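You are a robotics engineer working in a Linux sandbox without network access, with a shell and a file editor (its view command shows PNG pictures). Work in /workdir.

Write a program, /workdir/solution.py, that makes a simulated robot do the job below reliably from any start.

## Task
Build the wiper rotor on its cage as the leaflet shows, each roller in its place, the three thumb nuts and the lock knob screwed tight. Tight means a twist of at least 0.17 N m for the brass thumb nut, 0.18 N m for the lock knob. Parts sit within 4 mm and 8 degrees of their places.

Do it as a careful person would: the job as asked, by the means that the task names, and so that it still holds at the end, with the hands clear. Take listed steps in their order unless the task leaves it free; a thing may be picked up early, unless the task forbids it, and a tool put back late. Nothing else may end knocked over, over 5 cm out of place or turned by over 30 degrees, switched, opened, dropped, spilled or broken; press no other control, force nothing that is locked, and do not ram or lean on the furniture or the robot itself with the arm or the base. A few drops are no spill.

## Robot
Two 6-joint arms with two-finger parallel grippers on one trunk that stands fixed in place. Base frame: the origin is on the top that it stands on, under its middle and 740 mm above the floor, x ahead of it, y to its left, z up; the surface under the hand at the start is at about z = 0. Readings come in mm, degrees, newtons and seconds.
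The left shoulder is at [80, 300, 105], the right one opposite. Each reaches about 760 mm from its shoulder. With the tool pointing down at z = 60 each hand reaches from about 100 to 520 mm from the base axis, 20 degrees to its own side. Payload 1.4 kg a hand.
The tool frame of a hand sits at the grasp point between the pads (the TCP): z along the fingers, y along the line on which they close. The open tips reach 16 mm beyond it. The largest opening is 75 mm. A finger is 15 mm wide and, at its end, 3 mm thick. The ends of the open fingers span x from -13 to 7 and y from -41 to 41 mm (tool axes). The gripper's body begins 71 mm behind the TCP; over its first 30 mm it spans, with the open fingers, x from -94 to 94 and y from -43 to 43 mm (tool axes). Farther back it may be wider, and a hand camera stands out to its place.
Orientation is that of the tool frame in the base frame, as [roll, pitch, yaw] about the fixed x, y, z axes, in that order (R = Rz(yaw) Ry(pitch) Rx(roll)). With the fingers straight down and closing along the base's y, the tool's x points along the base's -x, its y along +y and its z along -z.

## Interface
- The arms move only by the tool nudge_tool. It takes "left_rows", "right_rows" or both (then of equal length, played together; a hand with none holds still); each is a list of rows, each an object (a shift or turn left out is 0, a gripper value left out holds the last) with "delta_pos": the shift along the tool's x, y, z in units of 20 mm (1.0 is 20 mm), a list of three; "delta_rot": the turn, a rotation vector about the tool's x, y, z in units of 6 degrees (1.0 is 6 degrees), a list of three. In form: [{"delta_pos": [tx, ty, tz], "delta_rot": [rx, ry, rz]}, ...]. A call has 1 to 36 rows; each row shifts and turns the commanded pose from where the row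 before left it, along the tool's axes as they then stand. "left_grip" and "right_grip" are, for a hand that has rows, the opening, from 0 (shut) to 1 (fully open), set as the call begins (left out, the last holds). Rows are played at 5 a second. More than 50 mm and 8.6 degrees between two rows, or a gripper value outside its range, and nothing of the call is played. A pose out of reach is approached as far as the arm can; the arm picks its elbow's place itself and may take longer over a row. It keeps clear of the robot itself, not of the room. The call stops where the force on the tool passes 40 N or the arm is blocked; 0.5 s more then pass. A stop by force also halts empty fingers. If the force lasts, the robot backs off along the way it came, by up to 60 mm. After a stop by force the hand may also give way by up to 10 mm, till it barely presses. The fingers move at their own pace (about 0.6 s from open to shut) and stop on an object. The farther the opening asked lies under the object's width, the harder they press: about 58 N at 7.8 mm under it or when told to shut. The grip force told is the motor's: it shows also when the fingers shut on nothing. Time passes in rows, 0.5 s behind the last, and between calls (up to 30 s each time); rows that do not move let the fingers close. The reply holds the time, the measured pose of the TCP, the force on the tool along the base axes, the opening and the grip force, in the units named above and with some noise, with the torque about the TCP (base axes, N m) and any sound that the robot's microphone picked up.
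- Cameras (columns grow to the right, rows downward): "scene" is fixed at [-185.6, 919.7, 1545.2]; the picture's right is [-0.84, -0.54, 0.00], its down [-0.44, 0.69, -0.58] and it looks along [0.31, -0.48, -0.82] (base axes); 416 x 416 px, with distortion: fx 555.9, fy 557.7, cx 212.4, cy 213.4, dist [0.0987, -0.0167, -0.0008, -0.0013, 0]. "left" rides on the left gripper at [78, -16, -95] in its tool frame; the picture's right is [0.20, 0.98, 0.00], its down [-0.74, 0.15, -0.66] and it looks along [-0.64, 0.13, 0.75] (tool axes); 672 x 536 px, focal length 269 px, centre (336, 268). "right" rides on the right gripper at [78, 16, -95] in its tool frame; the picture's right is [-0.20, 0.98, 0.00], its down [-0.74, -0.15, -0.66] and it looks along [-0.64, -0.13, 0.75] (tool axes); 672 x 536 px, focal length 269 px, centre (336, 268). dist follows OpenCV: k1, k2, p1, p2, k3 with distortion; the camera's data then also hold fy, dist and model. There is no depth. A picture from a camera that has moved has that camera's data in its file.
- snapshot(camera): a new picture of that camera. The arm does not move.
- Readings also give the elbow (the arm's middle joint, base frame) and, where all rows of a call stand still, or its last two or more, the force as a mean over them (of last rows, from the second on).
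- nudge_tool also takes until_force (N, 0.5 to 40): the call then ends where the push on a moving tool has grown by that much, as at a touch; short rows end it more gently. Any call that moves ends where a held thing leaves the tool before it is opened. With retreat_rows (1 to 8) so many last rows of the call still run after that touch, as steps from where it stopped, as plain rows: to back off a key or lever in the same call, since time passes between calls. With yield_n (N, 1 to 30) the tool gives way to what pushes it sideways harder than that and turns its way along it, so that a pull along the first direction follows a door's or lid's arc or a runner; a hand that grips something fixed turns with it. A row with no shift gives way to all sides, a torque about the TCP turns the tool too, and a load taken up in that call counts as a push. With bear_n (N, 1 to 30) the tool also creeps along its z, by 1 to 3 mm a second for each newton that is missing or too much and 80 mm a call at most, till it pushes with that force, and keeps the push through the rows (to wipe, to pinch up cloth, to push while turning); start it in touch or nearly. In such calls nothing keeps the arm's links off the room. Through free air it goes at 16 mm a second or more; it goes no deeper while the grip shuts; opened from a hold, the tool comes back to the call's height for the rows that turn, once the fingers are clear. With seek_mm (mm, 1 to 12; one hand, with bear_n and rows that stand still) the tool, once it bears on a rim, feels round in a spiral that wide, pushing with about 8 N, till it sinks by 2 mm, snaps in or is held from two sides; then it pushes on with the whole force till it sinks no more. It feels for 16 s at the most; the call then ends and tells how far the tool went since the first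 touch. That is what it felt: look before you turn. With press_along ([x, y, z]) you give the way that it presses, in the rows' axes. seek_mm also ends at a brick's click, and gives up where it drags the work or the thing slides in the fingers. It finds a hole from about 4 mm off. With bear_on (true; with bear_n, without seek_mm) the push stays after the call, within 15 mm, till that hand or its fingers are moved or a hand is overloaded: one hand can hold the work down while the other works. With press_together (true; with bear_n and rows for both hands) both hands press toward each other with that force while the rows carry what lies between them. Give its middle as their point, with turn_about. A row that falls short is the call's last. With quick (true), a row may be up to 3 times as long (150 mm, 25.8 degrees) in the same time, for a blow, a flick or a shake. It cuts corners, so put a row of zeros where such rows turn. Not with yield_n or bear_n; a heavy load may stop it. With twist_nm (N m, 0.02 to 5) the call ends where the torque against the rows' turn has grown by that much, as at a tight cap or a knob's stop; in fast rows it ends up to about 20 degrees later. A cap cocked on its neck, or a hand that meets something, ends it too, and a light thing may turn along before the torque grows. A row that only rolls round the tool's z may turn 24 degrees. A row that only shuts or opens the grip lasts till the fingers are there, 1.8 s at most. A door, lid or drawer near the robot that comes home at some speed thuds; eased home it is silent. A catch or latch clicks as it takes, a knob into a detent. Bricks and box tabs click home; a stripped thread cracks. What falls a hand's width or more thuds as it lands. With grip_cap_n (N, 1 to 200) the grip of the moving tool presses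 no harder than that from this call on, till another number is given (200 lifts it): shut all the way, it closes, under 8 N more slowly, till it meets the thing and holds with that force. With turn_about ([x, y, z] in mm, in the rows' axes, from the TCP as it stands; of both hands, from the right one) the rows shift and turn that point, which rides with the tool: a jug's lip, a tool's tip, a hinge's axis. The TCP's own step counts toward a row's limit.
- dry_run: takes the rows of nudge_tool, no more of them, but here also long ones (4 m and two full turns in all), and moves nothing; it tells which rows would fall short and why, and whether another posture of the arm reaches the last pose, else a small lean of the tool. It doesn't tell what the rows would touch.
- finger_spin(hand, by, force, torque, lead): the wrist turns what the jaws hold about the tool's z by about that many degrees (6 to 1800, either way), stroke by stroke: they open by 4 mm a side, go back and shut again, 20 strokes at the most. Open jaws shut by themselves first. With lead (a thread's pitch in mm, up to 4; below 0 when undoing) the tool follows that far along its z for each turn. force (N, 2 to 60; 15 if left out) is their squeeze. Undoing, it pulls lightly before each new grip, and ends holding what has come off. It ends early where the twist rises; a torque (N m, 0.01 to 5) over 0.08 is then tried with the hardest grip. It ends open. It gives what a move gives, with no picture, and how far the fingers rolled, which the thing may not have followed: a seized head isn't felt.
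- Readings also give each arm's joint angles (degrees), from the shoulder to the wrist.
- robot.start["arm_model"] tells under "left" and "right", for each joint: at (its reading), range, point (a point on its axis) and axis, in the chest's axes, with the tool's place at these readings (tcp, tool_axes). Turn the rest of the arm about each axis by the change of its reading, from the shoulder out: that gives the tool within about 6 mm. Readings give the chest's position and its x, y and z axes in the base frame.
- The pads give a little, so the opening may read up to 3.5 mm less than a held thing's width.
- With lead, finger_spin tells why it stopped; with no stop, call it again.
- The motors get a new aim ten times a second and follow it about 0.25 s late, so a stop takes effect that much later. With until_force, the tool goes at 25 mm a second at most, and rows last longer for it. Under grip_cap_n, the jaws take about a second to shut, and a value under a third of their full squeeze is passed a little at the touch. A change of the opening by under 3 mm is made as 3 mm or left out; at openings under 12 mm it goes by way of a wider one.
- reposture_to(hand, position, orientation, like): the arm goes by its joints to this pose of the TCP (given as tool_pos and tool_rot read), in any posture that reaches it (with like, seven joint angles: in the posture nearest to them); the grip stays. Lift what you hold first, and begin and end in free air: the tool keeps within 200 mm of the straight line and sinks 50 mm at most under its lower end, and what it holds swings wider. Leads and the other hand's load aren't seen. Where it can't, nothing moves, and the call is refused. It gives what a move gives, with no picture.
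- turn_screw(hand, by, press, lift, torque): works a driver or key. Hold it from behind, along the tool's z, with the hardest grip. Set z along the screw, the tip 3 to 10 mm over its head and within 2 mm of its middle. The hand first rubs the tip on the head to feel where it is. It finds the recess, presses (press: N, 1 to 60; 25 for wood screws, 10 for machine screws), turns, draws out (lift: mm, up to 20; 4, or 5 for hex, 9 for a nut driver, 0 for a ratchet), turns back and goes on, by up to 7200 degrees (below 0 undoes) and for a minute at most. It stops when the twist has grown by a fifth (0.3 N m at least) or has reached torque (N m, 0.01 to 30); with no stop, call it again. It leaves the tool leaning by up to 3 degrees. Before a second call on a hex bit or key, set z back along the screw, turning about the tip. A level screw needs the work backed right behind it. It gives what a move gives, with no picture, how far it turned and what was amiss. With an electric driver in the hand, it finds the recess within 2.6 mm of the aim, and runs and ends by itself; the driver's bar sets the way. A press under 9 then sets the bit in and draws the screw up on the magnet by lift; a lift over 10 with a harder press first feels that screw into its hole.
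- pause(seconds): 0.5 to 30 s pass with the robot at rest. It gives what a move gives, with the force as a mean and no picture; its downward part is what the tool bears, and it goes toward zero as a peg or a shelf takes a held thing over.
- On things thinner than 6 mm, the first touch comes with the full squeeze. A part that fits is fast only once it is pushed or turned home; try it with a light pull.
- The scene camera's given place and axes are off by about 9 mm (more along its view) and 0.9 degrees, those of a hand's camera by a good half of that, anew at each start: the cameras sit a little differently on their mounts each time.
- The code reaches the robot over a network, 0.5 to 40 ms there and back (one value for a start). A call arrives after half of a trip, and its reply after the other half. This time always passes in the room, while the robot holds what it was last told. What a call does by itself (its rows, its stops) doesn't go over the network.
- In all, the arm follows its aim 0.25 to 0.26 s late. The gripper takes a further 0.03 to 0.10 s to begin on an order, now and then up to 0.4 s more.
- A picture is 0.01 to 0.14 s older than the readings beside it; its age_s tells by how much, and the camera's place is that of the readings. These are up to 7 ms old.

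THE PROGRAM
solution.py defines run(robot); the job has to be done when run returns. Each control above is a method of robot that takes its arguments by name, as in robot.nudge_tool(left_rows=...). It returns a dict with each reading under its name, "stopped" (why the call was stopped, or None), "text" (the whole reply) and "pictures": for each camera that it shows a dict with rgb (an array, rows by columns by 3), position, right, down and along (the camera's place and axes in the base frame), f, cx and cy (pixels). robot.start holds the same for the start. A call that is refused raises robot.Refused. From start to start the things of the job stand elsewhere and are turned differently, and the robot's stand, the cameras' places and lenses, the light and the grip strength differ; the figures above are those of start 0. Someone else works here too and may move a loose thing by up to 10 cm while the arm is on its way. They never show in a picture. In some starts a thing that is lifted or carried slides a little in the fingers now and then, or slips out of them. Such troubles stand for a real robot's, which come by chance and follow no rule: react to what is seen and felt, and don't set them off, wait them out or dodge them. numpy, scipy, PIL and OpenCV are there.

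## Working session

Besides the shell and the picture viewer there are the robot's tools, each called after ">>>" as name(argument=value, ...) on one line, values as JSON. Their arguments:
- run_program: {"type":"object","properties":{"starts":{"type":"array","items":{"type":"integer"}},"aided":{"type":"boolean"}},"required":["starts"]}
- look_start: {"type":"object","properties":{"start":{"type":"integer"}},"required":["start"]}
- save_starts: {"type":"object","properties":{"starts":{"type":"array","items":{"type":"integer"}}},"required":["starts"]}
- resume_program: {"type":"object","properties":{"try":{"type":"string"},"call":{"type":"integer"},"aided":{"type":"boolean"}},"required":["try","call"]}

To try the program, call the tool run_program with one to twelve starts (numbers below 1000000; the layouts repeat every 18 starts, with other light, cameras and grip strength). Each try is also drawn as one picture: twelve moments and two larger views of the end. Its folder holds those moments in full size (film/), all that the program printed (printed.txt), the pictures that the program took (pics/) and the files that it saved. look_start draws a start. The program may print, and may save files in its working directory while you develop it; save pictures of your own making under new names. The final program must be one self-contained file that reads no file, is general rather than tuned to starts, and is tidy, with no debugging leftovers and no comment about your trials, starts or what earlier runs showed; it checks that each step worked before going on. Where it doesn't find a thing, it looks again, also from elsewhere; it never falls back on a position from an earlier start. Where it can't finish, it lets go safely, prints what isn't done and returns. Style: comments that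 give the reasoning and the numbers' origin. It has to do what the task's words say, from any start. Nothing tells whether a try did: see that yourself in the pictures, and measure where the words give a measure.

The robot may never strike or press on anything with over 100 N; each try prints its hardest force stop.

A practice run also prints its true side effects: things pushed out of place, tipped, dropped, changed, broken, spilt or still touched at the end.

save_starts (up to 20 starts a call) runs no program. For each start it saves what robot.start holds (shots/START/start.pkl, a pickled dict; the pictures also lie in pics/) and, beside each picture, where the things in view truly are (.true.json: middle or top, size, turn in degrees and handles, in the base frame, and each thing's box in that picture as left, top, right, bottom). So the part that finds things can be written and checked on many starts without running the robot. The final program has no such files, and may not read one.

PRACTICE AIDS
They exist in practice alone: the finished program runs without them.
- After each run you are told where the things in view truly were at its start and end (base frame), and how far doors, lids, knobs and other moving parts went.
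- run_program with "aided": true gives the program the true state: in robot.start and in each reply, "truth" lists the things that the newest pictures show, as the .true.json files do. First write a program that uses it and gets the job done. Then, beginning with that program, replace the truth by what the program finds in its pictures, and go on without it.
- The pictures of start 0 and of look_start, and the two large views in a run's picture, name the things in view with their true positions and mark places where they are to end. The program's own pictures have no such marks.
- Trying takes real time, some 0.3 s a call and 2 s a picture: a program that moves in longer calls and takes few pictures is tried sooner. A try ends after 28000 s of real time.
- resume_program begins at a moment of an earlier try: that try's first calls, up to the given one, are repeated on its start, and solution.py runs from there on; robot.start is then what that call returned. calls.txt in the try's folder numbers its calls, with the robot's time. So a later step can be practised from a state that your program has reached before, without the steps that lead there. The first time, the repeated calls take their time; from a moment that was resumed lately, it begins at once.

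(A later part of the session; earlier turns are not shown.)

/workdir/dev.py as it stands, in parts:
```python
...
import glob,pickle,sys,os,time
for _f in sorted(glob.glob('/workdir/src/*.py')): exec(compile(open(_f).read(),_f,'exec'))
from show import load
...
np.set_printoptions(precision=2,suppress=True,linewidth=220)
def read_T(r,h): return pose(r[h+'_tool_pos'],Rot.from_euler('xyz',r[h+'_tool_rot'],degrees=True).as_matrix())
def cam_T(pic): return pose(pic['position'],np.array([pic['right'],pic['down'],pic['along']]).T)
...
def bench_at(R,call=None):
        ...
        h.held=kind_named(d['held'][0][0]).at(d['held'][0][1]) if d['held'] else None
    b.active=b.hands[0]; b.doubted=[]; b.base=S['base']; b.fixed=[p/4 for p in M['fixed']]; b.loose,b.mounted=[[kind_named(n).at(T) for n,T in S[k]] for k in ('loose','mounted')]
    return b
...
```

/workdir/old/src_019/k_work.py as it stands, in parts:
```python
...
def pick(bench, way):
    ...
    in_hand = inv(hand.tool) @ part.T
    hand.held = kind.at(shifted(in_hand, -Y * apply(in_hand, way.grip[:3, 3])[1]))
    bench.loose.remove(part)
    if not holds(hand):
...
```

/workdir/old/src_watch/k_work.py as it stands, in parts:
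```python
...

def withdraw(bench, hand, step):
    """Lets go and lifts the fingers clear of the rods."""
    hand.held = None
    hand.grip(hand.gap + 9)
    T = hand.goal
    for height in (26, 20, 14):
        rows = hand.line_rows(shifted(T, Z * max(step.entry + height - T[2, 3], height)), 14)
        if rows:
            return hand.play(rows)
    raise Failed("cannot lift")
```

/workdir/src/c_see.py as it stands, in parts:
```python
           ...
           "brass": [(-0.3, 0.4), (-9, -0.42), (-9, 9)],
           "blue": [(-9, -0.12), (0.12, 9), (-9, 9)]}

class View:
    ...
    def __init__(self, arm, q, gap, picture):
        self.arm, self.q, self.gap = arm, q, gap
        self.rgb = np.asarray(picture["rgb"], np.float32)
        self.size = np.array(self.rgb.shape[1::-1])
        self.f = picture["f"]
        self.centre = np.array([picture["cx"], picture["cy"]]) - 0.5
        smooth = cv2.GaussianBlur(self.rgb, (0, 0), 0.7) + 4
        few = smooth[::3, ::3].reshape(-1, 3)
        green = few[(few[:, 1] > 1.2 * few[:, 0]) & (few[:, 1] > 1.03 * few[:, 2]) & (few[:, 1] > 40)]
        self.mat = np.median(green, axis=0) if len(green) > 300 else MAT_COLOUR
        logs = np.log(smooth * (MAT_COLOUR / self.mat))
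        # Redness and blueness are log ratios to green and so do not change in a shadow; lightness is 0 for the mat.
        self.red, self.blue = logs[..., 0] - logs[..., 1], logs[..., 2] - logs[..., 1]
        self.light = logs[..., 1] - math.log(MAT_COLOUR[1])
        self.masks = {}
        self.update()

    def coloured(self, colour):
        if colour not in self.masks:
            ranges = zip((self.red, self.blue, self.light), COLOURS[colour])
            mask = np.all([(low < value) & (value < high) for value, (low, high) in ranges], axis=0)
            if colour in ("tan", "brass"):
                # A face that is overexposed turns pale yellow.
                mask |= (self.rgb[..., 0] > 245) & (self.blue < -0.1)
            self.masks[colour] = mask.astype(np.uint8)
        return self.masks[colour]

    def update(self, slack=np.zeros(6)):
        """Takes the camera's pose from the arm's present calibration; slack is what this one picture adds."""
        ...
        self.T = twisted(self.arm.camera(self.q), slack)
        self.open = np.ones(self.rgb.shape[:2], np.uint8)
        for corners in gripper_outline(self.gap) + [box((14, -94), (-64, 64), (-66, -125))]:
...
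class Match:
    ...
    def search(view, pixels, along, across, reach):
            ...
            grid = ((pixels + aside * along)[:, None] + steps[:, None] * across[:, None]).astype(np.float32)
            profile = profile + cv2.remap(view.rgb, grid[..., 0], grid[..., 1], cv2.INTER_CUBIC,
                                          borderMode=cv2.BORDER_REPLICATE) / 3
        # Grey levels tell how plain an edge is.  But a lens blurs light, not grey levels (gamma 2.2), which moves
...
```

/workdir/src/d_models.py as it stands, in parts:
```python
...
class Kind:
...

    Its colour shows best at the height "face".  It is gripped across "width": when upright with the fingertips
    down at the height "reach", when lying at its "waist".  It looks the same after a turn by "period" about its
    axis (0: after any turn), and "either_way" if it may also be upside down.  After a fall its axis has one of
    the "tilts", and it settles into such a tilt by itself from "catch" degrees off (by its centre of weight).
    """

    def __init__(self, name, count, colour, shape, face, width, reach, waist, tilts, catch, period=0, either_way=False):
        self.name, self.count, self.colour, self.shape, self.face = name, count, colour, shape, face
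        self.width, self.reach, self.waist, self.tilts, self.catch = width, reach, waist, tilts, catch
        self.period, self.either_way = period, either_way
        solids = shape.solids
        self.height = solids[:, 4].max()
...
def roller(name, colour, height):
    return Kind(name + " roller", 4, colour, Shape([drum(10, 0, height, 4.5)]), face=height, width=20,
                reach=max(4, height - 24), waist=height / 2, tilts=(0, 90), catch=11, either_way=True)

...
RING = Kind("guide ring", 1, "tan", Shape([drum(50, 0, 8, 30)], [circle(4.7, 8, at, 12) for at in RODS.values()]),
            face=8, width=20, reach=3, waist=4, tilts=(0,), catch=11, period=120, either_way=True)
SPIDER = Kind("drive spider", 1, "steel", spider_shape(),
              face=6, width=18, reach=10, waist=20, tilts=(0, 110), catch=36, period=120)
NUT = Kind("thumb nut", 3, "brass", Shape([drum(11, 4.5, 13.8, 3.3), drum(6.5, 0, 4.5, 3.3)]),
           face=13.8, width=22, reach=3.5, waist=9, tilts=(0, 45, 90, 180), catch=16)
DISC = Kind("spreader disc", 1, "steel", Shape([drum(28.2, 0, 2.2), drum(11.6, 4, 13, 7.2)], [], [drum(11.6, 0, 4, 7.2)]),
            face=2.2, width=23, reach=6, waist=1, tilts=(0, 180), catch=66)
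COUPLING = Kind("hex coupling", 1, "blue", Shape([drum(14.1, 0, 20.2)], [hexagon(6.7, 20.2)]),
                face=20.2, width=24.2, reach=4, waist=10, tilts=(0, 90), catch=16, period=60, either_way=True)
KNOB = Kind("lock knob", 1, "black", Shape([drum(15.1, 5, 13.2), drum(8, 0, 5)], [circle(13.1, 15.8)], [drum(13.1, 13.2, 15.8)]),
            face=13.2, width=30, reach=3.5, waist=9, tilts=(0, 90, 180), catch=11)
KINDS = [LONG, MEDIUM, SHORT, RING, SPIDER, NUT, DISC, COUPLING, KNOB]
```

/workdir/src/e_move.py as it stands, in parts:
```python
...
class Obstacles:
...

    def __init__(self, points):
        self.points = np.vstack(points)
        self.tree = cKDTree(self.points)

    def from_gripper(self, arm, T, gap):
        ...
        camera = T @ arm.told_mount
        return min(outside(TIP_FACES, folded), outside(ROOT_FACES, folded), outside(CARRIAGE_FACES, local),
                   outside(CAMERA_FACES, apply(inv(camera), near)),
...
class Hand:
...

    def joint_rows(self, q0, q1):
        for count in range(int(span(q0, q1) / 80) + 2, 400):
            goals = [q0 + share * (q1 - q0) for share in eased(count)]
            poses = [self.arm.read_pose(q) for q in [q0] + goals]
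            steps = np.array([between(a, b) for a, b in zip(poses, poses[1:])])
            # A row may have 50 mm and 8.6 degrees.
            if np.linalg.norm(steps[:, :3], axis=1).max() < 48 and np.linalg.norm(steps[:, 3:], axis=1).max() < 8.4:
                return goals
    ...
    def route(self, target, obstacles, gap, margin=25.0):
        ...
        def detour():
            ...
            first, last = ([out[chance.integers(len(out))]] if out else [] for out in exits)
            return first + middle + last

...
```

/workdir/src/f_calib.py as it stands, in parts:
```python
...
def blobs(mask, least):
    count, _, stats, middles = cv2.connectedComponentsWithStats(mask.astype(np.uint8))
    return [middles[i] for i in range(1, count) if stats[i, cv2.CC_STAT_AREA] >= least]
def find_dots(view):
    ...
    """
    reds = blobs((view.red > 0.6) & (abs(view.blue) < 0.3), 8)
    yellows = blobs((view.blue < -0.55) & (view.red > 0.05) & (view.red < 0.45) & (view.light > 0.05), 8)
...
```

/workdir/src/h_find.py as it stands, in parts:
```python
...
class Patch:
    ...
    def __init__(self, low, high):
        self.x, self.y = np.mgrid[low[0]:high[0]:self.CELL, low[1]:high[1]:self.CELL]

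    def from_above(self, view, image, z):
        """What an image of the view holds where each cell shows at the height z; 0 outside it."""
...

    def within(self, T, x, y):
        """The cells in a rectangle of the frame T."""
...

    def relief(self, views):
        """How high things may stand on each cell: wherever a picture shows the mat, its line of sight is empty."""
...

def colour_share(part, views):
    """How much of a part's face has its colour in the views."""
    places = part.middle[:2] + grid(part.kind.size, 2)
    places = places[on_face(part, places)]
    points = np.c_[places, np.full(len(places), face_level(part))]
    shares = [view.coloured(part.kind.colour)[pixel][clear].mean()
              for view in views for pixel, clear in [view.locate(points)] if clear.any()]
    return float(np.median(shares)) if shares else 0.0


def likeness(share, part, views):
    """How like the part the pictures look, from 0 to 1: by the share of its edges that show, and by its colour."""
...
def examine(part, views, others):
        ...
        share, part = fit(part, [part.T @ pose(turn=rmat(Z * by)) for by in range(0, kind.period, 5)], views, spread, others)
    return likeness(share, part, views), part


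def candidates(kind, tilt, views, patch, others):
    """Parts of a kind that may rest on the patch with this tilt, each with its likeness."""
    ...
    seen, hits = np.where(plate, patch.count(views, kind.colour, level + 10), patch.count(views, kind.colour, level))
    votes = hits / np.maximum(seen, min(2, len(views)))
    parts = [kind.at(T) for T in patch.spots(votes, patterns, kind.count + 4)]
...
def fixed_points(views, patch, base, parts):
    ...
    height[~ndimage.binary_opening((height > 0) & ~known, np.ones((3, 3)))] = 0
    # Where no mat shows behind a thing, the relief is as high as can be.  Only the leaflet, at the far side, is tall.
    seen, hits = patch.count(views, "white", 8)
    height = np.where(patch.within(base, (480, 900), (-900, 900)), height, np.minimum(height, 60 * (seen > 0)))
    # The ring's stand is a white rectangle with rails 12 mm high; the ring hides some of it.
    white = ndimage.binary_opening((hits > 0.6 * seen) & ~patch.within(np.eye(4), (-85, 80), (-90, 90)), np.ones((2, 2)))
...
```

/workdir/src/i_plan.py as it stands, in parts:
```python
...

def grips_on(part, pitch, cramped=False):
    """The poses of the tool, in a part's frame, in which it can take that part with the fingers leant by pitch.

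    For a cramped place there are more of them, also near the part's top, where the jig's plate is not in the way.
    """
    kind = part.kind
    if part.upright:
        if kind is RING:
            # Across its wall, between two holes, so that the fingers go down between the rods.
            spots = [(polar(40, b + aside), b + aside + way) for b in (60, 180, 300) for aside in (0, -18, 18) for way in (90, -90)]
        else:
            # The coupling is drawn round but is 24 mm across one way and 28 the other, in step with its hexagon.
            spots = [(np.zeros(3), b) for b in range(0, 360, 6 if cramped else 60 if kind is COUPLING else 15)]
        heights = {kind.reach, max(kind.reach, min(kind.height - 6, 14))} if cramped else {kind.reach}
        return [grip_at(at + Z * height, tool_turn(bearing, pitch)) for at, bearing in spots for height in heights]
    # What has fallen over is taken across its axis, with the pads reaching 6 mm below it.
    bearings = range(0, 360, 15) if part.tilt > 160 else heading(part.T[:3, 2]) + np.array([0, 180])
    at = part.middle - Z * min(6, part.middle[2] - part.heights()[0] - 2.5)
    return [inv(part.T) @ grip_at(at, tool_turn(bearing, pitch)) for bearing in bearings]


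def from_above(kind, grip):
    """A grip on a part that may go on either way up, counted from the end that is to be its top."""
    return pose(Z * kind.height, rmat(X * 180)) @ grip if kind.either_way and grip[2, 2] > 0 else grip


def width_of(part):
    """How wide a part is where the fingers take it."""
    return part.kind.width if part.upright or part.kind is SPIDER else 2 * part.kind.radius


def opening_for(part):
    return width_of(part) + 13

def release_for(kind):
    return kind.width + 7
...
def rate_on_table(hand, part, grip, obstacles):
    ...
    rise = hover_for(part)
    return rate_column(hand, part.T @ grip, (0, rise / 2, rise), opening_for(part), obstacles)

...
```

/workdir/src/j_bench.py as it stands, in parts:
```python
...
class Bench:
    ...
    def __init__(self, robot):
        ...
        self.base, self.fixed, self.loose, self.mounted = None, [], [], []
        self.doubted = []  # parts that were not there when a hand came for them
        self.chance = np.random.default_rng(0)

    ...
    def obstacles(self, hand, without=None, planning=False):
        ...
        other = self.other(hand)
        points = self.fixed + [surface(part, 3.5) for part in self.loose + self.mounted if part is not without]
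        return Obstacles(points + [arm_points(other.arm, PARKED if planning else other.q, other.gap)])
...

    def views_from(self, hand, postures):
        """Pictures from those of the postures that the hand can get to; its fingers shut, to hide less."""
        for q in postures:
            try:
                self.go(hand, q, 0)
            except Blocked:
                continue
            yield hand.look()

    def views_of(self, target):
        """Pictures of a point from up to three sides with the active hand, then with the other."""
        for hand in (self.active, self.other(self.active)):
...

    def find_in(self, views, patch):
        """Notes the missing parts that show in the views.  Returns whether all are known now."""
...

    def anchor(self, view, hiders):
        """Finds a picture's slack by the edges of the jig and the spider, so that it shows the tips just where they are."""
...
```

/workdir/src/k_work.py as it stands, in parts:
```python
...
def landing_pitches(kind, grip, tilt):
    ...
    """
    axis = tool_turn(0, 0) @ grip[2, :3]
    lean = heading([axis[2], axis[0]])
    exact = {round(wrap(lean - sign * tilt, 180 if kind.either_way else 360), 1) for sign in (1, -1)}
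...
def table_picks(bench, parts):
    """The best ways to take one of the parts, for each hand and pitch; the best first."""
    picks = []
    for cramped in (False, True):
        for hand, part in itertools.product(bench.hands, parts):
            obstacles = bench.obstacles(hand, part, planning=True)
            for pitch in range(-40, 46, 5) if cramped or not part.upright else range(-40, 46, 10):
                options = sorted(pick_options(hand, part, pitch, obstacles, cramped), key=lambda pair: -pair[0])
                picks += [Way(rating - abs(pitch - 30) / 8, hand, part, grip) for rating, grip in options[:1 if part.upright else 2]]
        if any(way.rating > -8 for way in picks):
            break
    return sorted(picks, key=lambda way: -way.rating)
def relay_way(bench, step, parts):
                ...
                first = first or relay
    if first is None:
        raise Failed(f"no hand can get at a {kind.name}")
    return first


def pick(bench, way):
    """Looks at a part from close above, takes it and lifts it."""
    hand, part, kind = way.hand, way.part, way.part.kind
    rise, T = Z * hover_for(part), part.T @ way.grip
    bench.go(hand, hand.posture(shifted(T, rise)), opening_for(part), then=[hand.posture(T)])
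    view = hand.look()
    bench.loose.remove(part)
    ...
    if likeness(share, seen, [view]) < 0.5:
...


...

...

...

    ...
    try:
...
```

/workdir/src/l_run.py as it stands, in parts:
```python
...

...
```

```bash
cd /workdir; cp -r src old/src_021; cat > ed.py <<'E'
def sub(f,a,b,n=1):
    p='/workdir/'+(f if '.' in f else [x for x in __import__('glob').glob('src/*.py') if x.startswith('src/'+f)][0]); s=open(p).read()
    assert s.count(a)>=1,('missing',f,a)
    assert n==0 or s.count(a)==n,('count',s.count(a),f,a)
    open(p,'w').write(s.replace(a,b))
def block(f,start,end,new):
    "replaces from the line that begins with start up to (not including) end"
    p='/workdir/'+[x for x in __import__('glob').glob('src/*.py') if x.startswith('src/'+f)][0]; s=open(p).read()
    assert s.count(start)==1,('start',s.count(start),start)
    i=s.index(start); j=s.index(end,i+len(start)) if end else len(s)
    open(p,'w').write(s[:i]+new+s[j:])
E
cat > t1.py <<'E'
from ed import *
# ---- lighter views
sub('c','''           "blue": [(-9, -0.12), (0.12, 9), (-9, 9)]}''','''           "blue": [(-9, -0.12), (0.12, 9), (-9, 9)],
           "grey": [(-0.17, 0.17), (-0.2, 0.2), (-9, 9)],
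           "red dot": [(0.6, 9), (-0.3, 0.3), (-9, 9)],
           "yellow dot": [(0.05, 0.45), (-9, -0.55), (0.05, 9)]}''')
block('c','        self.rgb = np.asarray(picture["rgb"], np.float32)','    def update(','''        rgb = np.asarray(picture["rgb"], np.float32)
        # Many views are kept at a time, so they are packed: grey levels in 64ths, and one bit for each colour.
        self.fine = (64 * rgb).astype(np.int16)
        self.colours = np.zeros(rgb.shape[:2], np.uint16)
        self.size = np.array(rgb.shape[1::-1])
        self.f = picture["f"]
        self.centre = np.array([picture["cx"], picture["cy"]]) - 0.5
        smooth = cv2.GaussianBlur(rgb, (0, 0), 0.7) + 4
        few = smooth[::3, ::3].reshape(-1, 3)
        green = few[(few[:, 1] > 1.2 * few[:, 0]) & (few[:, 1] > 1.03 * few[:, 2]) & (few[:, 1] > 40)]
        self.mat = np.median(green, axis=0) if len(green) > 300 else MAT_COLOUR
        logs = np.log(smooth * (MAT_COLOUR / self.mat))
        # Redness and blueness are log ratios to green and so do not change in a shadow; lightness is 0 for the mat.
        red, blue, light = logs[..., 0] - logs[..., 1], logs[..., 2] - logs[..., 1], logs[..., 1] - math.log(MAT_COLOUR[1])
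        for bit, (colour, ranges) in enumerate(COLOURS.items()):
            mask = np.all([(low < value) & (value < high) for value, (low, high) in zip((red, blue, light), ranges)], axis=0)
            if colour in ("tan", "brass"):
                # A face that is overexposed turns pale yellow.
                mask |= (rgb[..., 0] > 245) & (blue < -0.1)
            self.colours[mask] += 1 << bit
        self.update()

    def coloured(self, colour):
        return (self.colours >> list(COLOURS).index(colour) & 1).astype(np.uint8)

''')
sub('c','np.ones(self.rgb.shape[:2], np.uint8)','np.ones(self.colours.shape, np.uint8)')
sub('c','''cv2.remap(view.rgb, grid[..., 0], grid[..., 1], cv2.INTER_CUBIC,
                                          borderMode=cv2.BORDER_REPLICATE) / 3''','''cv2.remap(view.fine, grid[..., 0], grid[..., 1], cv2.INTER_CUBIC,
                                          borderMode=cv2.BORDER_REPLICATE) / np.float32(3 * 64)''')
block('f','    reds = blobs(','    apart =','''    reds, yellows, grey = blobs(view.coloured("red dot"), 8), blobs(view.coloured("yellow dot"), 8), view.coloured("grey")
''')
sub('f','cv2.connectedComponentsWithStats(mask.astype(np.uint8))','cv2.connectedComponentsWithStats(mask)')
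sub('dev.py','def read_T(','View.rgb=property(lambda s: s.fine/np.float32(64))\ndef read_T(')
# ---- kinds: how much higher they may be gripped
block('d','    Its colour shows best at','        self.period, self.either_way','''    Its colour shows best at the height "face".  It is gripped across "width": when upright with the fingertips
    down at the height "reach" or, if need be, up to "spare" higher; when lying at its "waist".  It looks the same
    after a turn by "period" about its axis (0: after any turn), and "either_way" if it may also be upside down.
    After a fall its axis has one of the "tilts", and it settles into such a tilt by itself from "catch" degrees
    off (by its centre of weight).
    """

    def __init__(self, name, count, colour, shape, face, width, reach, spare, waist, tilts, catch, period=0, either_way=False):
        self.name, self.count, self.colour, self.shape, self.face = name, count, colour, shape, face
        self.width, self.reach, self.spare, self.waist, self.tilts, self.catch = width, reach, spare, waist, tilts, catch
''')
sub('d','reach=max(4, height - 24), waist','reach=max(4, height - 24), spare=min(height - 11, 17), waist')
sub('d','''face=height, width=20,
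                reach''','''face=height, width=20,
                reach''')
sub('d','reach=3, waist=4','reach=3, spare=0, waist=4')
sub('d','reach=10, waist=20','reach=10, spare=10, waist=20')
sub('d','width=22, reach=3.5,','width=22, reach=3.5, spare=4.5,')
sub('d','reach=6, waist=1','reach=6, spare=1, waist=1')
sub('d','reach=4, waist=10','reach=4, spare=9, waist=10')
sub('d','width=30, reach=3.5,','width=30, reach=3.5, spare=4.5,')
# ---- moving
sub('e','''    def __init__(self, points):
        self.points = np.vstack(points)''','''    def __init__(self, points):
        self.points = np.vstack(points)
        self.nudge = 0.0  # by how much the fingertips may push things aside''')
sub('e','return min(outside(TIP_FACES, folded), outside','return min(outside(TIP_FACES, folded) + self.nudge, outside')
sub('e','''    def joint_rows(self, q0, q1):
''','''    def joint_rows(self, q0, q1):
        # A row may have 50 mm and 8.6 degrees.  A part is carried at half that pace, so as not to fling it.
        longest = 48 if self.held is None else 24
''')
sub('e','''            # A row may have 50 mm and 8.6 degrees.
            if np.linalg.norm(steps[:, :3], axis=1).max() < 48''','''            if np.linalg.norm(steps[:, :3], axis=1).max() < longest''')
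# ---- finding
sub('h','''low[1]:high[1]:self.CELL]
''','''low[1]:high[1]:self.CELL]
        self.free = np.ones(self.x.shape, bool)  # where parts can be
''')
sub('h','votes = hits / np.maximum(seen, min(2, len(views)))','votes = patch.free * hits / np.maximum(seen, min(2, len(views)))')
block('h','def colour_share(','def likeness(','''def colour_share(part, views):
    """How much of a part has its colour in the views: of its face or, as that may glare, of its whole skin."""
    places = part.middle[:2] + grid(part.kind.size, 2)
    places = places[on_face(part, places)]
    regions = np.c_[places, np.full(len(places), face_level(part))], surface(part, 4)
    shares = [max(view.coloured(part.kind.colour)[pixel][clear].mean() for pixel, clear in spots)
              for view in views for spots in [[view.locate(points) for points in regions]] if all(clear.any() for _, clear in spots)]
    return float(np.median(shares)) if shares else 0.0


''')
sub('h','''    return likeness(share, part, views), part


def candidates''','''    return likeness(share, part, views) * (1 if len(views) > 1 else 0.85), part


def candidates''')
# ---- grips
block('i','def grips_on(','def from_above(','''def grips_on(part, pitch, cramped=False):
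    """The poses of the tool, in a part's frame, in which it can take that part with the fingers leant by pitch.

    For a cramped place there are more of them: near the part's top and, if it lies, by its two ends.
    """
    kind = part.kind
    if part.upright:
        if kind is RING:
            # Across its wall, between two holes, so that the fingers go down between the rods.
            spots = [(polar(40, b + aside), b + aside + way) for b in (60, 180, 300) for aside in (0, -18, 18) for way in (90, -90)]
        else:
            # The coupling is drawn round but is 24 mm across one way and 28 the other, in step with its hexagon.
            spots = [(np.zeros(3), b) for b in range(0, 360, 6 if cramped else 60 if kind is COUPLING else 15)]
        heights = {kind.reach, kind.reach + kind.spare * cramped}
        return [grip_at(at + Z * height, tool_turn(bearing, pitch)) for at, bearing in spots for height in heights]
    # What has fallen over is taken across its axis, with the pads reaching 6 mm below it.
    axis = heading(part.T[:3, 2])
    at = part.middle - Z * min(6, part.middle[2] - part.heights()[0] - 2.5)
    spots = [(at, bearing) for bearing in (range(0, 360, 15) if part.tilt > 160 else (axis, axis + 180))]
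    if cramped and kind.either_way:
        spots += [(at - polar(before, axis + way), axis + way) for way in (90, -90) for before in (0, 4)]
    return [inv(part.T) @ grip_at(at, tool_turn(bearing, pitch)) for at, bearing in spots]


def by_its_ends(grip):
    return abs(grip[2, 1]) > 0.7


''')
block('i','def width_of(','def release_for(','''def width_of(part, grip):
    """How wide a part is where the fingers take it."""
    kind = part.kind
    return kind.height if by_its_ends(grip) else kind.width if part.upright or kind is SPIDER else 2 * kind.radius


def opening_for(part, grip):
    return width_of(part, grip) + 13


def spare_of(part, grip):
    """How much higher than in this grip the pads could still take a part."""
    return max(part.kind.reach + part.kind.spare - apply(grip, PAD)[:, 2].min(), 0) * part.upright


''')
sub('i','opening_for(part), obstacles)','opening_for(part, grip), obstacles)')
# ---- bench
sub('j','''        self.doubted = []  # parts that were not there when a hand came for them
''','''        self.pending = None  # the part that was last let go over its place, till it is seen to be there
        self.doubted = []  # parts that were not there when a hand came for them
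        self.views = []  # the pictures taken since a hand last came for a part
''')
sub('j','for part in self.loose + self.mounted if part is not without]','for part in self.loose + self.mounted + [self.pending]\n                               if part is not None and part is not without]')
block('j','    def views_from(','    def views_of(','''    def views_from(self, hand, postures):
        """Pictures from those of the postures that the hand can get to."""
        for q in postures:
            try:
                self.go(hand, q)
            except Blocked:
                continue
            self.views.append(hand.look())
            yield self.views[-1]

''')
block('j','    def find_in(','    def anchor(','''    def find_in(self, patch):
        """Notes the missing parts that show on the patch in the latest views.  Returns whether all are known now."""
        # The leaflet's drawings look like parts; but no part lies well inside anything that is tall.
        points = np.vstack(self.fixed)
        tall = cKDTree(points[points[:, 2] > 45, :2]).query(np.dstack([patch.x, patch.y]), distance_upper_bound=6)[0] < 5
        patch.free = ~ndimage.binary_erosion(tall, iterations=3, border_value=1)
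        # What a hand has come for twice in vain is likely something else.
        false = [part for part in self.doubted if sum(overlap(part, other) for other in self.doubted) > 1]
        self.loose += find_parts(self.missing(), self.views, patch, self.loose + self.mounted + false, fallen=True)
        return not self.missing()

    def search(self, near):
        """Looks for the missing parts: round a place, then all over the table."""
        for _ in self.views_of(near * [1, 1, 0]):
            if len(self.views) > 1 and self.find_in(Patch(near - 250, near + 250)):
                return
        for hand in (self.active, self.other(self.active)):
            if list(self.views_from(hand, sweep(SURVEY_SWINGS + self.chance.uniform(-14, 14)))) and self.find_in(self.table()):
                return
        self.doubted, self.views = [], []
        raise Lost("not to be found: " + ", ".join(kind.name for kind in self.missing()))

''')
# ---- work
sub('k','''    axis = tool_turn(0, 0) @ grip[2, :3]
''','''    if by_its_ends(grip):
        return [(pitch, pitch) for pitch in (30, 0) if tilt == 90]
    axis = tool_turn(0, 0) @ grip[2, :3]
''')
block('k','    picks = []\n    for cramped in','        if any(way.rating > -8','''    picks = []
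    for cramped, nudge in ((False, 0), (True, 0), (True, 7)):
        for hand, part in itertools.product(bench.hands, parts):
            obstacles = bench.obstacles(hand, part, planning=True)
            obstacles.nudge = nudge
            for pitch in range(-40, 61, 5) if cramped or not part.upright else range(-40, 46, 10):
                options = sorted(pick_options(hand, part, pitch, obstacles, cramped), key=lambda pair: -pair[0])
                picks += [Way(rating - abs(pitch - 30) / 8 - nudge, hand, part, grip) for rating, grip in options[:1 if part.upright else 2]]
''')
sub('k','''    if first is None:
        raise Failed(f"no hand can get at a {kind.name}")
    return first''','''    return first''')
block('k','def pick(bench, way):','    # The fingers have pushed','''def pick(bench, way):
    """Looks at a part from close above, takes it and lifts it."""
    hand, part, kind = way.hand, way.part, way.part.kind
    rise, spare, T = Z * hover_for(part), Z * spare_of(part, way.grip), part.T @ way.grip
    bench.go(hand, hand.posture(shifted(T, rise)), opening_for(part, way.grip), then=[hand.posture(shifted(T, spare))])
    view, bench.views = hand.look(), []
    bench.loose.remove(part)
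    spread = [5, 5, 0.7, 2, 2, 5] if kind is RING else [5, 5, 0.7, 0.01, 0.01, 5]
    share, seen = fit(part, around(part.T, 10, 2), [view], spread, [JIG] + bench.mounted + bench.loose, reaches=(5, 4, 3, 2, 2))
    LOG_("pick fit", kind.name, share, colour_share(seen, [view]), between(part.T, seen.T))
    if likeness(share, seen, [view]) < 0.5:
        # If it is found here again, the next try will come from another side.
        hand.refused.append(hand.q)
        bench.doubted.append(part)
        raise Failed("it is no longer where it was")
    bench.loose.append(seen)
    T = seen.T @ way.grip
    hand.settle(hand.posture(shifted(T, rise)))
    # Beside its own feet the robot may not let the fingers go all the way down.
    descents = filter(None, (hand.line_rows(shifted(T, share * spare), 7) for share in (0, 0.4, 0.7, 1)))
    rows = next(filter(hand.allowed, descents), None)
    if rows is None:
        hand.refused.append(hand.q)
        raise Blocked("seen from close by, it is out of reach in this way")
    bench.loose.remove(seen)
    why = hand.play(rows) or hand.play(hand.still(4), 0)
    LOG_("shut", hand.gap, between(T, hand.tool)[:3], hand.force, why)
    # The pads give, so the gap reads up to 3.5 mm less than the part's width.
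    if why or not -5.5 < hand.gap - width_of(part, way.grip) < 4.5:
        bench.doubted.append(part)
        hand.grip(opening_for(part, way.grip))
        hand.line(shifted(T, rise), 9)
        raise Failed("the fingers missed it")
''')
sub('k','apply(in_hand, way.grip[:3, 3])[1]))','apply(in_hand, way.grip[:3, 3])[1]))')
block('k','def withdraw(','def bring_over(','''def withdraw(bench, hand, step):
    """Lets go and lifts the fingers clear of the tip and of the part."""
    hand.held, bench.pending = None, step.kind.at(step.at_height(step.rest))
    hand.grip(release_for(step.kind))
    T, top = hand.goal, max(step.entry, step.rest + step.kind.height)
    for height in (28, 22, 16, 0, -20):
        rows = hand.line_rows(shifted(T, Z * max(top + height - T[2, 3], 10)), 14)
        if rows and hand.allowed(rows):
            return hand.move(rows)


''')
sub('k','withdraw(hand, step)','withdraw(bench, hand, step)',2)
sub('k','''        obstacles = bench.obstacles(hand, planning=True)
        for pitch in (16''','''        obstacles = bench.obstacles(hand, bench.pending, planning=True)
        for pitch in (16''')
block('k','    bench.loose.append(part)\n    try:','    turned, stops','''    bench.go(hand, hand.posture(step.at_height(max(z, step.rest - 2) + 16, middle) @ grip), opening + 4)
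''')
# ---- run
sub('l','''    LOG_("way"''','''    if way is None:
        # They may have been seen wrongly, so they are looked for anew, and every posture gets another chance.
        bench.loose = [part for part in bench.loose if part not in parts]
        bench.doubted += parts
        for hand in bench.hands:
            hand.refused = []
        raise Failed("no hand can get at it")
    LOG_("way"''')
sub('l','''        return part
    if part is not None:
        print''','''        return part
    bench.pending = None
    if part is not None:
        print''')
sub('l','''        part = seen_on_rod(bench, step) or mount(bench, step)
''','''        part = seen_on_rod(bench, step)
        if part is None:
            bench.pending, tight = None, None
            part = mount(bench, step)
''')
sub('l','''            steps.pop(0)
''','''            bench.pending = None
            steps.pop(0)
''')
sub('dev.py','b.doubted=[];','b.doubted=[]; b.pending=None; b.views=[];',2)
E
python3 t1.py && python3 build.py
```

```text
2234 lines
UNDEFINED LOG_ in gauge
UNDEFINED LOG_ in seen_on_rod
UNDEFINED LOG_ in pick
UNDEFINED LOG_ in set_down
UNDEFINED LOG_ in lower
UNDEFINED LOG_ in screw
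UNDEFINED STROKE_ in screw
UNDEFINED LOG_ in withstands
UNDEFINED LOG_ in bring
UNDEFINED BEGIN_ in run
```

```bash
cd /workdir; cat > t1.py <<'E'
from ed import *
sub('k','''    grip = inv(shifted(in_hand, -Y * apply(in_hand, way.grip[:3, 3])[1]))
    hand.held = kind.at(inv(from_above(kind, grip)))
''','''    hand.held = kind.at(shifted(in_hand, -Y * apply(in_hand, way.grip[:3, 3])[1]))
''')
sub('k','''    step.begun = True
''','''    step.begun = True
    hand.held.T = inv(from_above(step.kind, inv(hand.held.T)))
''')
sub('l','way.landing.kind.at(way.landing.T @ way.grip @ inv(from_above(step.kind, way.grip))))','way.landing)')
sub('l','None if action is bring and bench.active.held else','None if action is bring and (bench.active.held or bench.pending) else')
E
python3 t1.py; cat > late.py <<'E'
all_steps=leaflet_steps
def leaflet_steps(): return all_steps()[13:]
E
python3 build.py hooks.py exp.py late.py; export OMP_NUM_THREADS=1; cat > t2.py <<'E'
from dev import *
R=runlog('021_start21'); b=state_before(R,139); b.loose=[p for p in b.loose if np.linalg.norm(apply(inv(b.base),p.middle)[:2]-[248,439])>10]
for calls in ((139,141,144,146),(139,141,144,146,149)):
    b.views=[view_of(shot(R,c)) for c in calls]; n=len(b.loose); t=time.time()
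    near=apply(b.base,[300,330,0]); print(b.find_in(Patch(near-250,near+250)),[(apply(inv(b.base),p.middle),p.tilt,p.score) for p in b.loose[n:]],time.time()-t)
    if len(b.loose)>n: break
step=leaflet_steps()[4]; t=time.time(); parts=b.loose[n:]
w=direct_way(b,step,parts) or relay_way(b,step,parts)
print(w and (w.hand.name,w.rating,angle((w.part.T@w.grip)[:3,2],-Z),by_its_ends(w.grip),w.landing and (apply(inv(b.base),w.landing.middle),w.landing.tilt)),time.time()-t)
E
python3 t2.py
```

```text
2301 lines
UNDEFINED STATE in restore
True [(array([507.74, 311.22,  10.01]), 89.9999283736028, 0.6461658771921228)] 1.469238519668579
None 0.8996055126190186
```

```bash
cd /workdir; export OMP_NUM_THREADS=1; cat >> t2.py <<'E'
p=parts[0]; h=b.hands[0]; ob=b.obstacles(h,p,planning=True)
for pitch in (0,20,30,40,50,60):
    out=[]
    for g in grips_on(p,pitch,True):
        T=p.T@g; q=h.arm.solve(T); q2=h.arm.solve(shifted(T,Z*35))
        if q is not None:
            local=apply(inv(T),ob.points); folded=np.c_[local[:,0],abs(local[:,1])-opening_for(p,g)/2,local[:,2]]
            out.append((by_its_ends(g),q2 is not None,round(outside(TIP_FACES,folded)),round(outside(ROOT_FACES,folded)),round(outside(CARRIAGE_FACES,local))))
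    print(pitch,out)
P=np.vstack(b.fixed); loc=apply(inv(p.T@pose(Z*16)),P); m=abs(loc[:,2])<20; d=(P[m]-p.middle); 
for z in (3,10,17,24,45,80,122):
    k=abs(P[m][:,2]-z)<1
    if k.any(): print(z,np.linalg.norm(d[k][:,:2],axis=1).min().round(1))
E
python3 t2.py
```

```text
True [(array([507.74, 311.22,  10.01]), 89.9999283736028, 0.6461658771921228)] 1.59517240524292
None 0.8382349014282227
0 [(np.False_, True, -2, -6, -13), (np.False_, True, -2, -12, -13), (np.True_, False, -1, -11, -13), (np.True_, False, -1, -11, -13)]
20 [(np.False_, True, -2, -12, -14), (np.True_, True, -1, -11, -14), (np.True_, True, -1, -11, -14)]
30 [(np.False_, True, -2, -12, -14), (np.True_, True, -1, -10, -14), (np.True_, True, -1, -10, -14)]
40 [(np.False_, True, -2, -12, -14), (np.True_, True, -1, -10, -12), (np.True_, True, 1, -10, -10)]
50 [(np.False_, True, -2, -12, -13), (np.True_, True, 1, -4, -2), (np.True_, True, 3, -2, 0)]
60 [(np.False_, True, -2, -9, -8), (np.True_, True, 2, 6, 8), (np.True_, True, 4, 9, 10)]
3 15.5
10 15.5
17 15.5
24 15.5
45 15.5
80 15.5
122 15.5
```

```bash
cd /workdir; export OMP_NUM_THREADS=1; cat > t1.py <<'E'
from dev import *
import json
names=set()
for s in range(18):
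    fs=glob.glob(f'shots/{s}/**/*.true.json',recursive=True)
    T=[t for f in fs for t in (lambda j: j if isinstance(j,list) else j.get('things',j))(json.load(open(f)))]
    seen={t['name']:t for t in T if not kind_of(t['name'])}
    if s<3: print(list(seen.values()))
    names|=set(seen)
print(names)
E
python3 t1.py | cut -c1-1500
```

```text
[]
[]
[]
set()
```

```bash
cd /workdir; export OMP_NUM_THREADS=1; ls shots | head -3; ls shots/* | head; cat > t1.py <<'E'
from dev import *
R=runlog('021_start21'); print({t['name'] for l in R['log'] for t in l['truth'] or []})
print([t for l in R['log'] for t in l['truth'] or [] if not kind_of(t['name'])][:3])
b=state_before(R,139)
V=[view_of(shot(R,c)) for c in (139,141,144,146,149)]
put(tile([cv2.resize(V[i].rgb.astype(np.uint8)[150:450,150:450],None,fx=2.2,fy=2.2,interpolation=cv2.INTER_CUBIC) for i in (1,3)],2))
E
python3 t1.py | cut -c1-1500
```

```text
0
1
10
shots/0:
pics
start.pkl

shots/1:
pics
start.pkl

shots/10:
pics
{'drive spider', 'brass thumb nut', 'guide ring', 'long roller', 'short roller', 'lock knob', 'spreader disc', 'hex coupling', 'medium roller'}
[]
```

```bash
cd /workdir; export OMP_NUM_THREADS=1; cat > t1.py <<'E'
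from dev import *
ims=[]
for s in (3,8,14):
    A,V=calibrated(RUNS[s]); b=Bench.__new__(Bench); b.hands=[FH(h,A[h]) for h in ('left','right')]; b.base=base_frame(b.hands); views=V['left']+V['right']
    P=b.table(); h=P.relief(views); seen,hits=P.count(views,'white',0)
    far=P.within(b.base,(400,900),(-640,640))
    white=ndimage.binary_opening((h>=250)&far&(hits>.4*seen),np.ones((3,3)))
    lab,n=ndimage.label(ndimage.binary_closing(white,iterations=4)); big=lab==np.argmax(np.bincount(lab.ravel())[1:])+1
    pts=np.c_[P.x[big],P.y[big],0*P.x[big]]; h0=heading(b.base[:3,0])
    def sc(a):
        d=pts@polar(1,a); return (d<np.percentile(d,.2)+6).sum()
    a=max(np.arange(h0-40,h0+40,.5),key=sc); n=polar(1,a); t=polar(1,a+90); d=pts@n; d0=np.percentile(d,.2); e=(pts@t)[d<d0+9]
    print(s,a-h0,apply(inv(b.base),n*d0+t*(e.min()+e.max())/2),e.max()-e.min())
    best=[]
    for lean in range(5,50,3):
        up=n*math.sin(math.radians(lean))+Z*math.cos(math.radians(lean)); sco=0
        for v in views:
            for side,sg in ((e.min(),-1),(e.max(),1)):
                for off,w in ((-6,1),(6,-1)):
                    q=n*d0+t*(side+sg*off)+up*np.arange(20,280,5)[:,None]; px,ok=v.locate(q); sco+=w*(v.coloured('white')[px]*ok).sum()*1.
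        best.append((int(sco),lean))
    print(sorted(best)[-4:]); lean=max(best)[1]; up=n*math.sin(math.radians(lean))+Z*math.cos(math.radians(lean))
    c=np.array([n*d0+t*y+up*z for y,z in ((e.min(),0),(e.max(),0),(e.max(),297),(e.min(),297))])
    vs=sorted(views,key=lambda v:-v.shows(np.linspace(c,np.roll(c,1,0),20).reshape(-1,3)).mean())[:2]
    for v in vs:
        im=v.rgb.astype(np.uint8).copy(); cv2.polylines(im,[v.project(c)[0].round().astype(np.int32)],True,(255,0,255),1); ims.append(cv2.resize(im,None,fx=.75,fy=.75,interpolation=cv2.INTER_AREA))
put(tile(ims,3))
E
python3 t1.py
```

```text
3 2.5 [524.64 342.15   0.  ] 382.17865646035557Traceback (most recent call last):
  File "/workdir/t1.py", line 20, in <module>
    q=n*d0+t*(side+sg*off)+up*np.arange(20,280,5)[:,None]; px,ok=v.locate(q); sco+=w*(v.coloured('white')[px]*ok).sum()*1.
                                                                                   ~^~~~~~~~~~~~~~~~~~~~~~~~~~~~~~~~~~~
OverflowError: Python integer -1 out of bounds for uint64
```

```bash
cd /workdir; export OMP_NUM_THREADS=1; sed -i 's/sco+=w\*(v.coloured(.white.)\[px\]\*ok).sum()\*1\./sco+=w*float((v.coloured("white")[px]*ok).sum())/' t1.py; python3 t1.py
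```

```text
3 2.5 [524.64 342.15   0.  ] 382.17865646035557
[(74, 14), (109, 32), (110, 38), (118, 35)]
8 -4.0 [494.87 271.97   0.  ] 345.9709797419729
[(35, 47), (38, 41), (39, 14), (70, 44)]
14 -1.1102230246251565e-16 [545.57 339.1    0.  ] 396.04480468713405
[(108, 41), (144, 38), (189, 35), (226, 32)]
```

View /workdir/v/a.png

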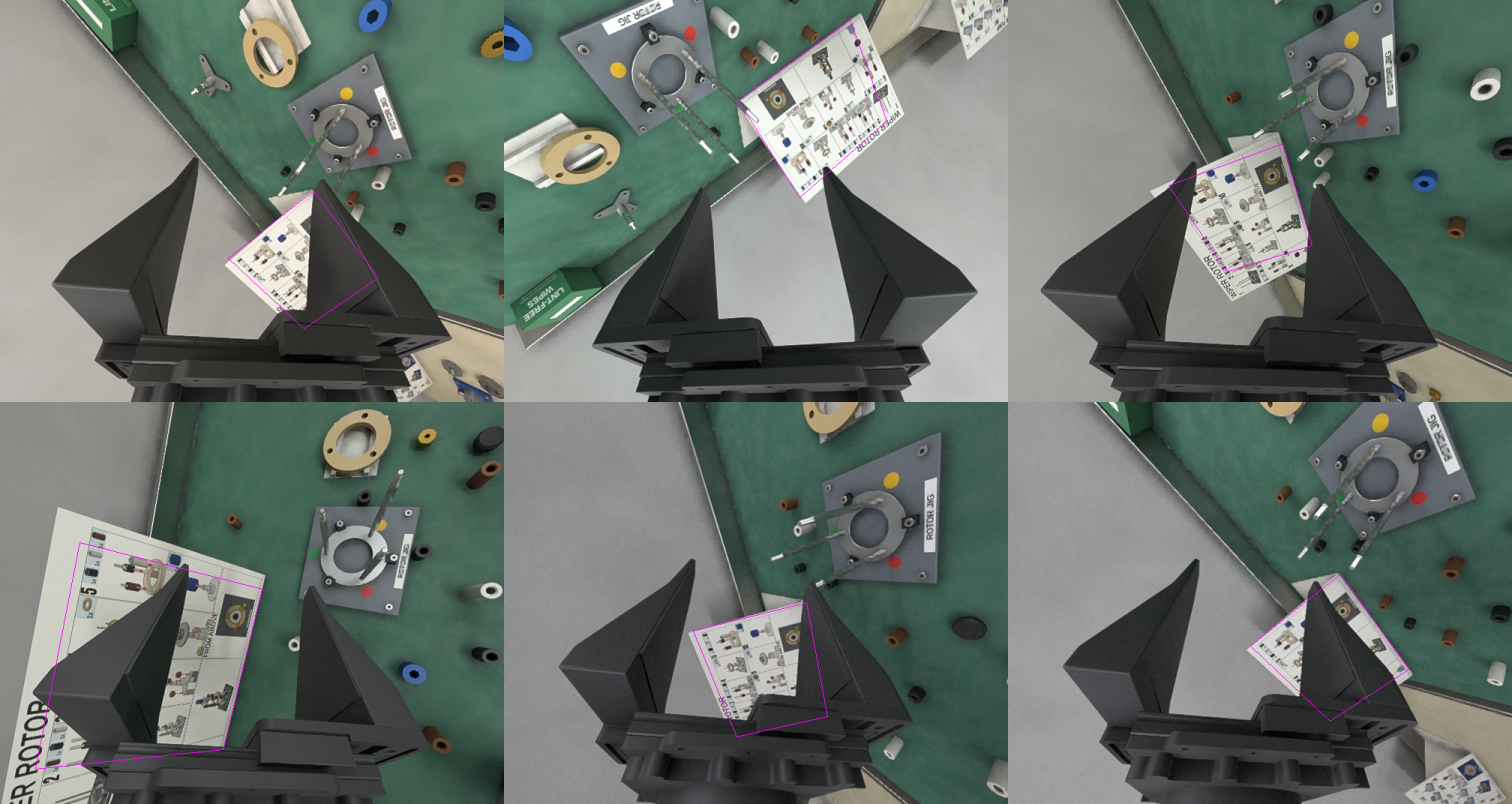

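```bash
cd /workdir; cat > t1.py <<'E'
from ed import *
block('h','    def within(self, T, x, y):','    def relief(','''    def seen_from(self, T):
        """The cells' x and y in the frame T."""
        return np.moveaxis(apply(inv(T), np.dstack([self.x, self.y, 0 * self.x])), -1, 0)[:2]

    def within(self, T, across, along):
        """The cells in a rectangle of the frame T."""
        x, y = self.seen_from(T)
        return (x > across[0]) & (x < across[1]) & (y > along[0]) & (y < along[1])

''')
block('h','    # Where no mat shows behind a thing',"    # The ring's stand is",'''    # Where no mat shows behind a thing, the relief is as high as can be.  But only the leaflet, at the far side, is
    # tall, and it leans back from its foot by 30 degrees (taken as 27).
    seen, hits = patch.count(views, "white", 8)
    ahead, aside = patch.seen_from(base)
    tall, strip = (height > 60) & (ahead > 450), ((aside - aside.min()) // 25).astype(int)
    foot = ndimage.minimum_filter1d(ndimage.minimum(np.where(tall, ahead, 999), strip, range(strip.max() + 1)), 3)
    height = np.minimum(height, np.where(tall, 6 + 2 * (ahead - foot[strip]), 60 * (seen > 0)))
''')
block('j',"        # The leaflet's drawings look",'        # What a hand has come','''        # The leaflet's drawings look like parts, so whatever stands up and is wider than a part is left out.
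        relief = self.fixed[0]
        raised = cKDTree(relief[relief[:, 2] > 20, :2]).query(np.dstack([patch.x, patch.y]), distance_upper_bound=6)[0] < 5
        patch.free = ~ndimage.binary_opening(raised, np.ones((19, 19)), border_value=1)
''')
sub('j','''        self.loose += find_parts(self.missing(), self.views, patch, self.loose + self.mounted + false, fallen=True)
''','''        for part in find_parts(self.missing(), self.views, patch, self.loose + self.mounted + false, fallen=True):
            self.loose.append(part)
            # A part that the survey overlooked has got into the relief.
            self.fixed[0] = self.fixed[0][np.linalg.norm((self.fixed[0] - part.at)[:, :2], axis=1) > (part.kind.radius + 12) * part.upright]
''')
E
python3 t1.py; export OMP_NUM_THREADS=1; cat > t2.py <<'E'
from dev import *
R=runlog('021_start21'); b=state_before(R,139); A,V=calibrated('021_start21'); b.fixed=fixed_points(V['left']+V['right'],b.table(),b.base,bench_at(R).loose)
b.loose=[p for p in b.loose if np.linalg.norm(apply(inv(b.base),p.middle)[:2]-[248,439])>10]
for calls in ((146,149),(139,141,144,146)):
    b.views=[view_of(shot(R,c)) for c in calls]; n=len(b.loose); t=time.time()
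    near=apply(b.base,[300,330,0]); P=Patch(near-250,near+250); print(b.find_in(P),[(apply(inv(b.base),p.middle),p.tilt,p.score) for p in b.loose[n:]],time.time()-t)
    if len(b.loose)>n: break
step=leaflet_steps()[4]; t=time.time(); parts=b.loose[n:]
w=direct_way(b,step,parts) or relay_way(b,step,parts)
print(w and (w.hand.name,w.rating,angle((w.part.T@w.grip)[:3,2],-Z),by_its_ends(w.grip),w.landing and (apply(inv(b.base),w.landing.middle),w.landing.tilt)),time.time()-t)
P=b.table(); b.views=[]; b.find_in(P); im=np.zeros(P.x.shape+(3,),np.uint8); im[...,0]=~P.free*120
for x,y,z in np.vstack(b.fixed): 
    i,j=int((x-P.x[0,0])/3),int((y-P.y[0,0])/3)
    if 0<=i<im.shape[0] and 0<=j<im.shape[1]: im[i:i+2,j:j+2,1]=max(im[i,j,1],min(255,60+z))
put(cv2.resize(im[::-1,::-1].copy(),None,fx=2,fy=2,interpolation=0))
E
python3 t2.py
```

```text
False [] 1.4981424808502197
True [(array([507.74, 311.22,  10.01]), 89.9999283736028, 0.6461658771921228)] 1.2222187519073486
('left', np.float64(-7.811429002252288), 30.000000000198483, np.True_, (array([350., 460.,  10.]), 89.9999283736028)) 1.9267592430114746
```

View /workdir/v/a.png

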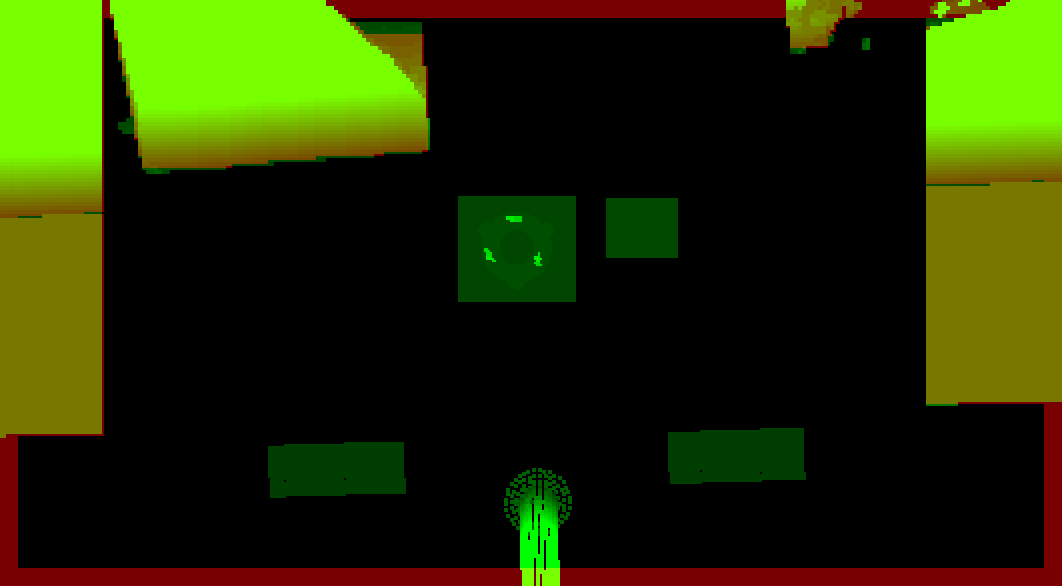

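```bash
cd /workdir; python3 build.py hooks.py exp.py late.py
```

```text
2312 lines
UNDEFINED STATE in restore
```

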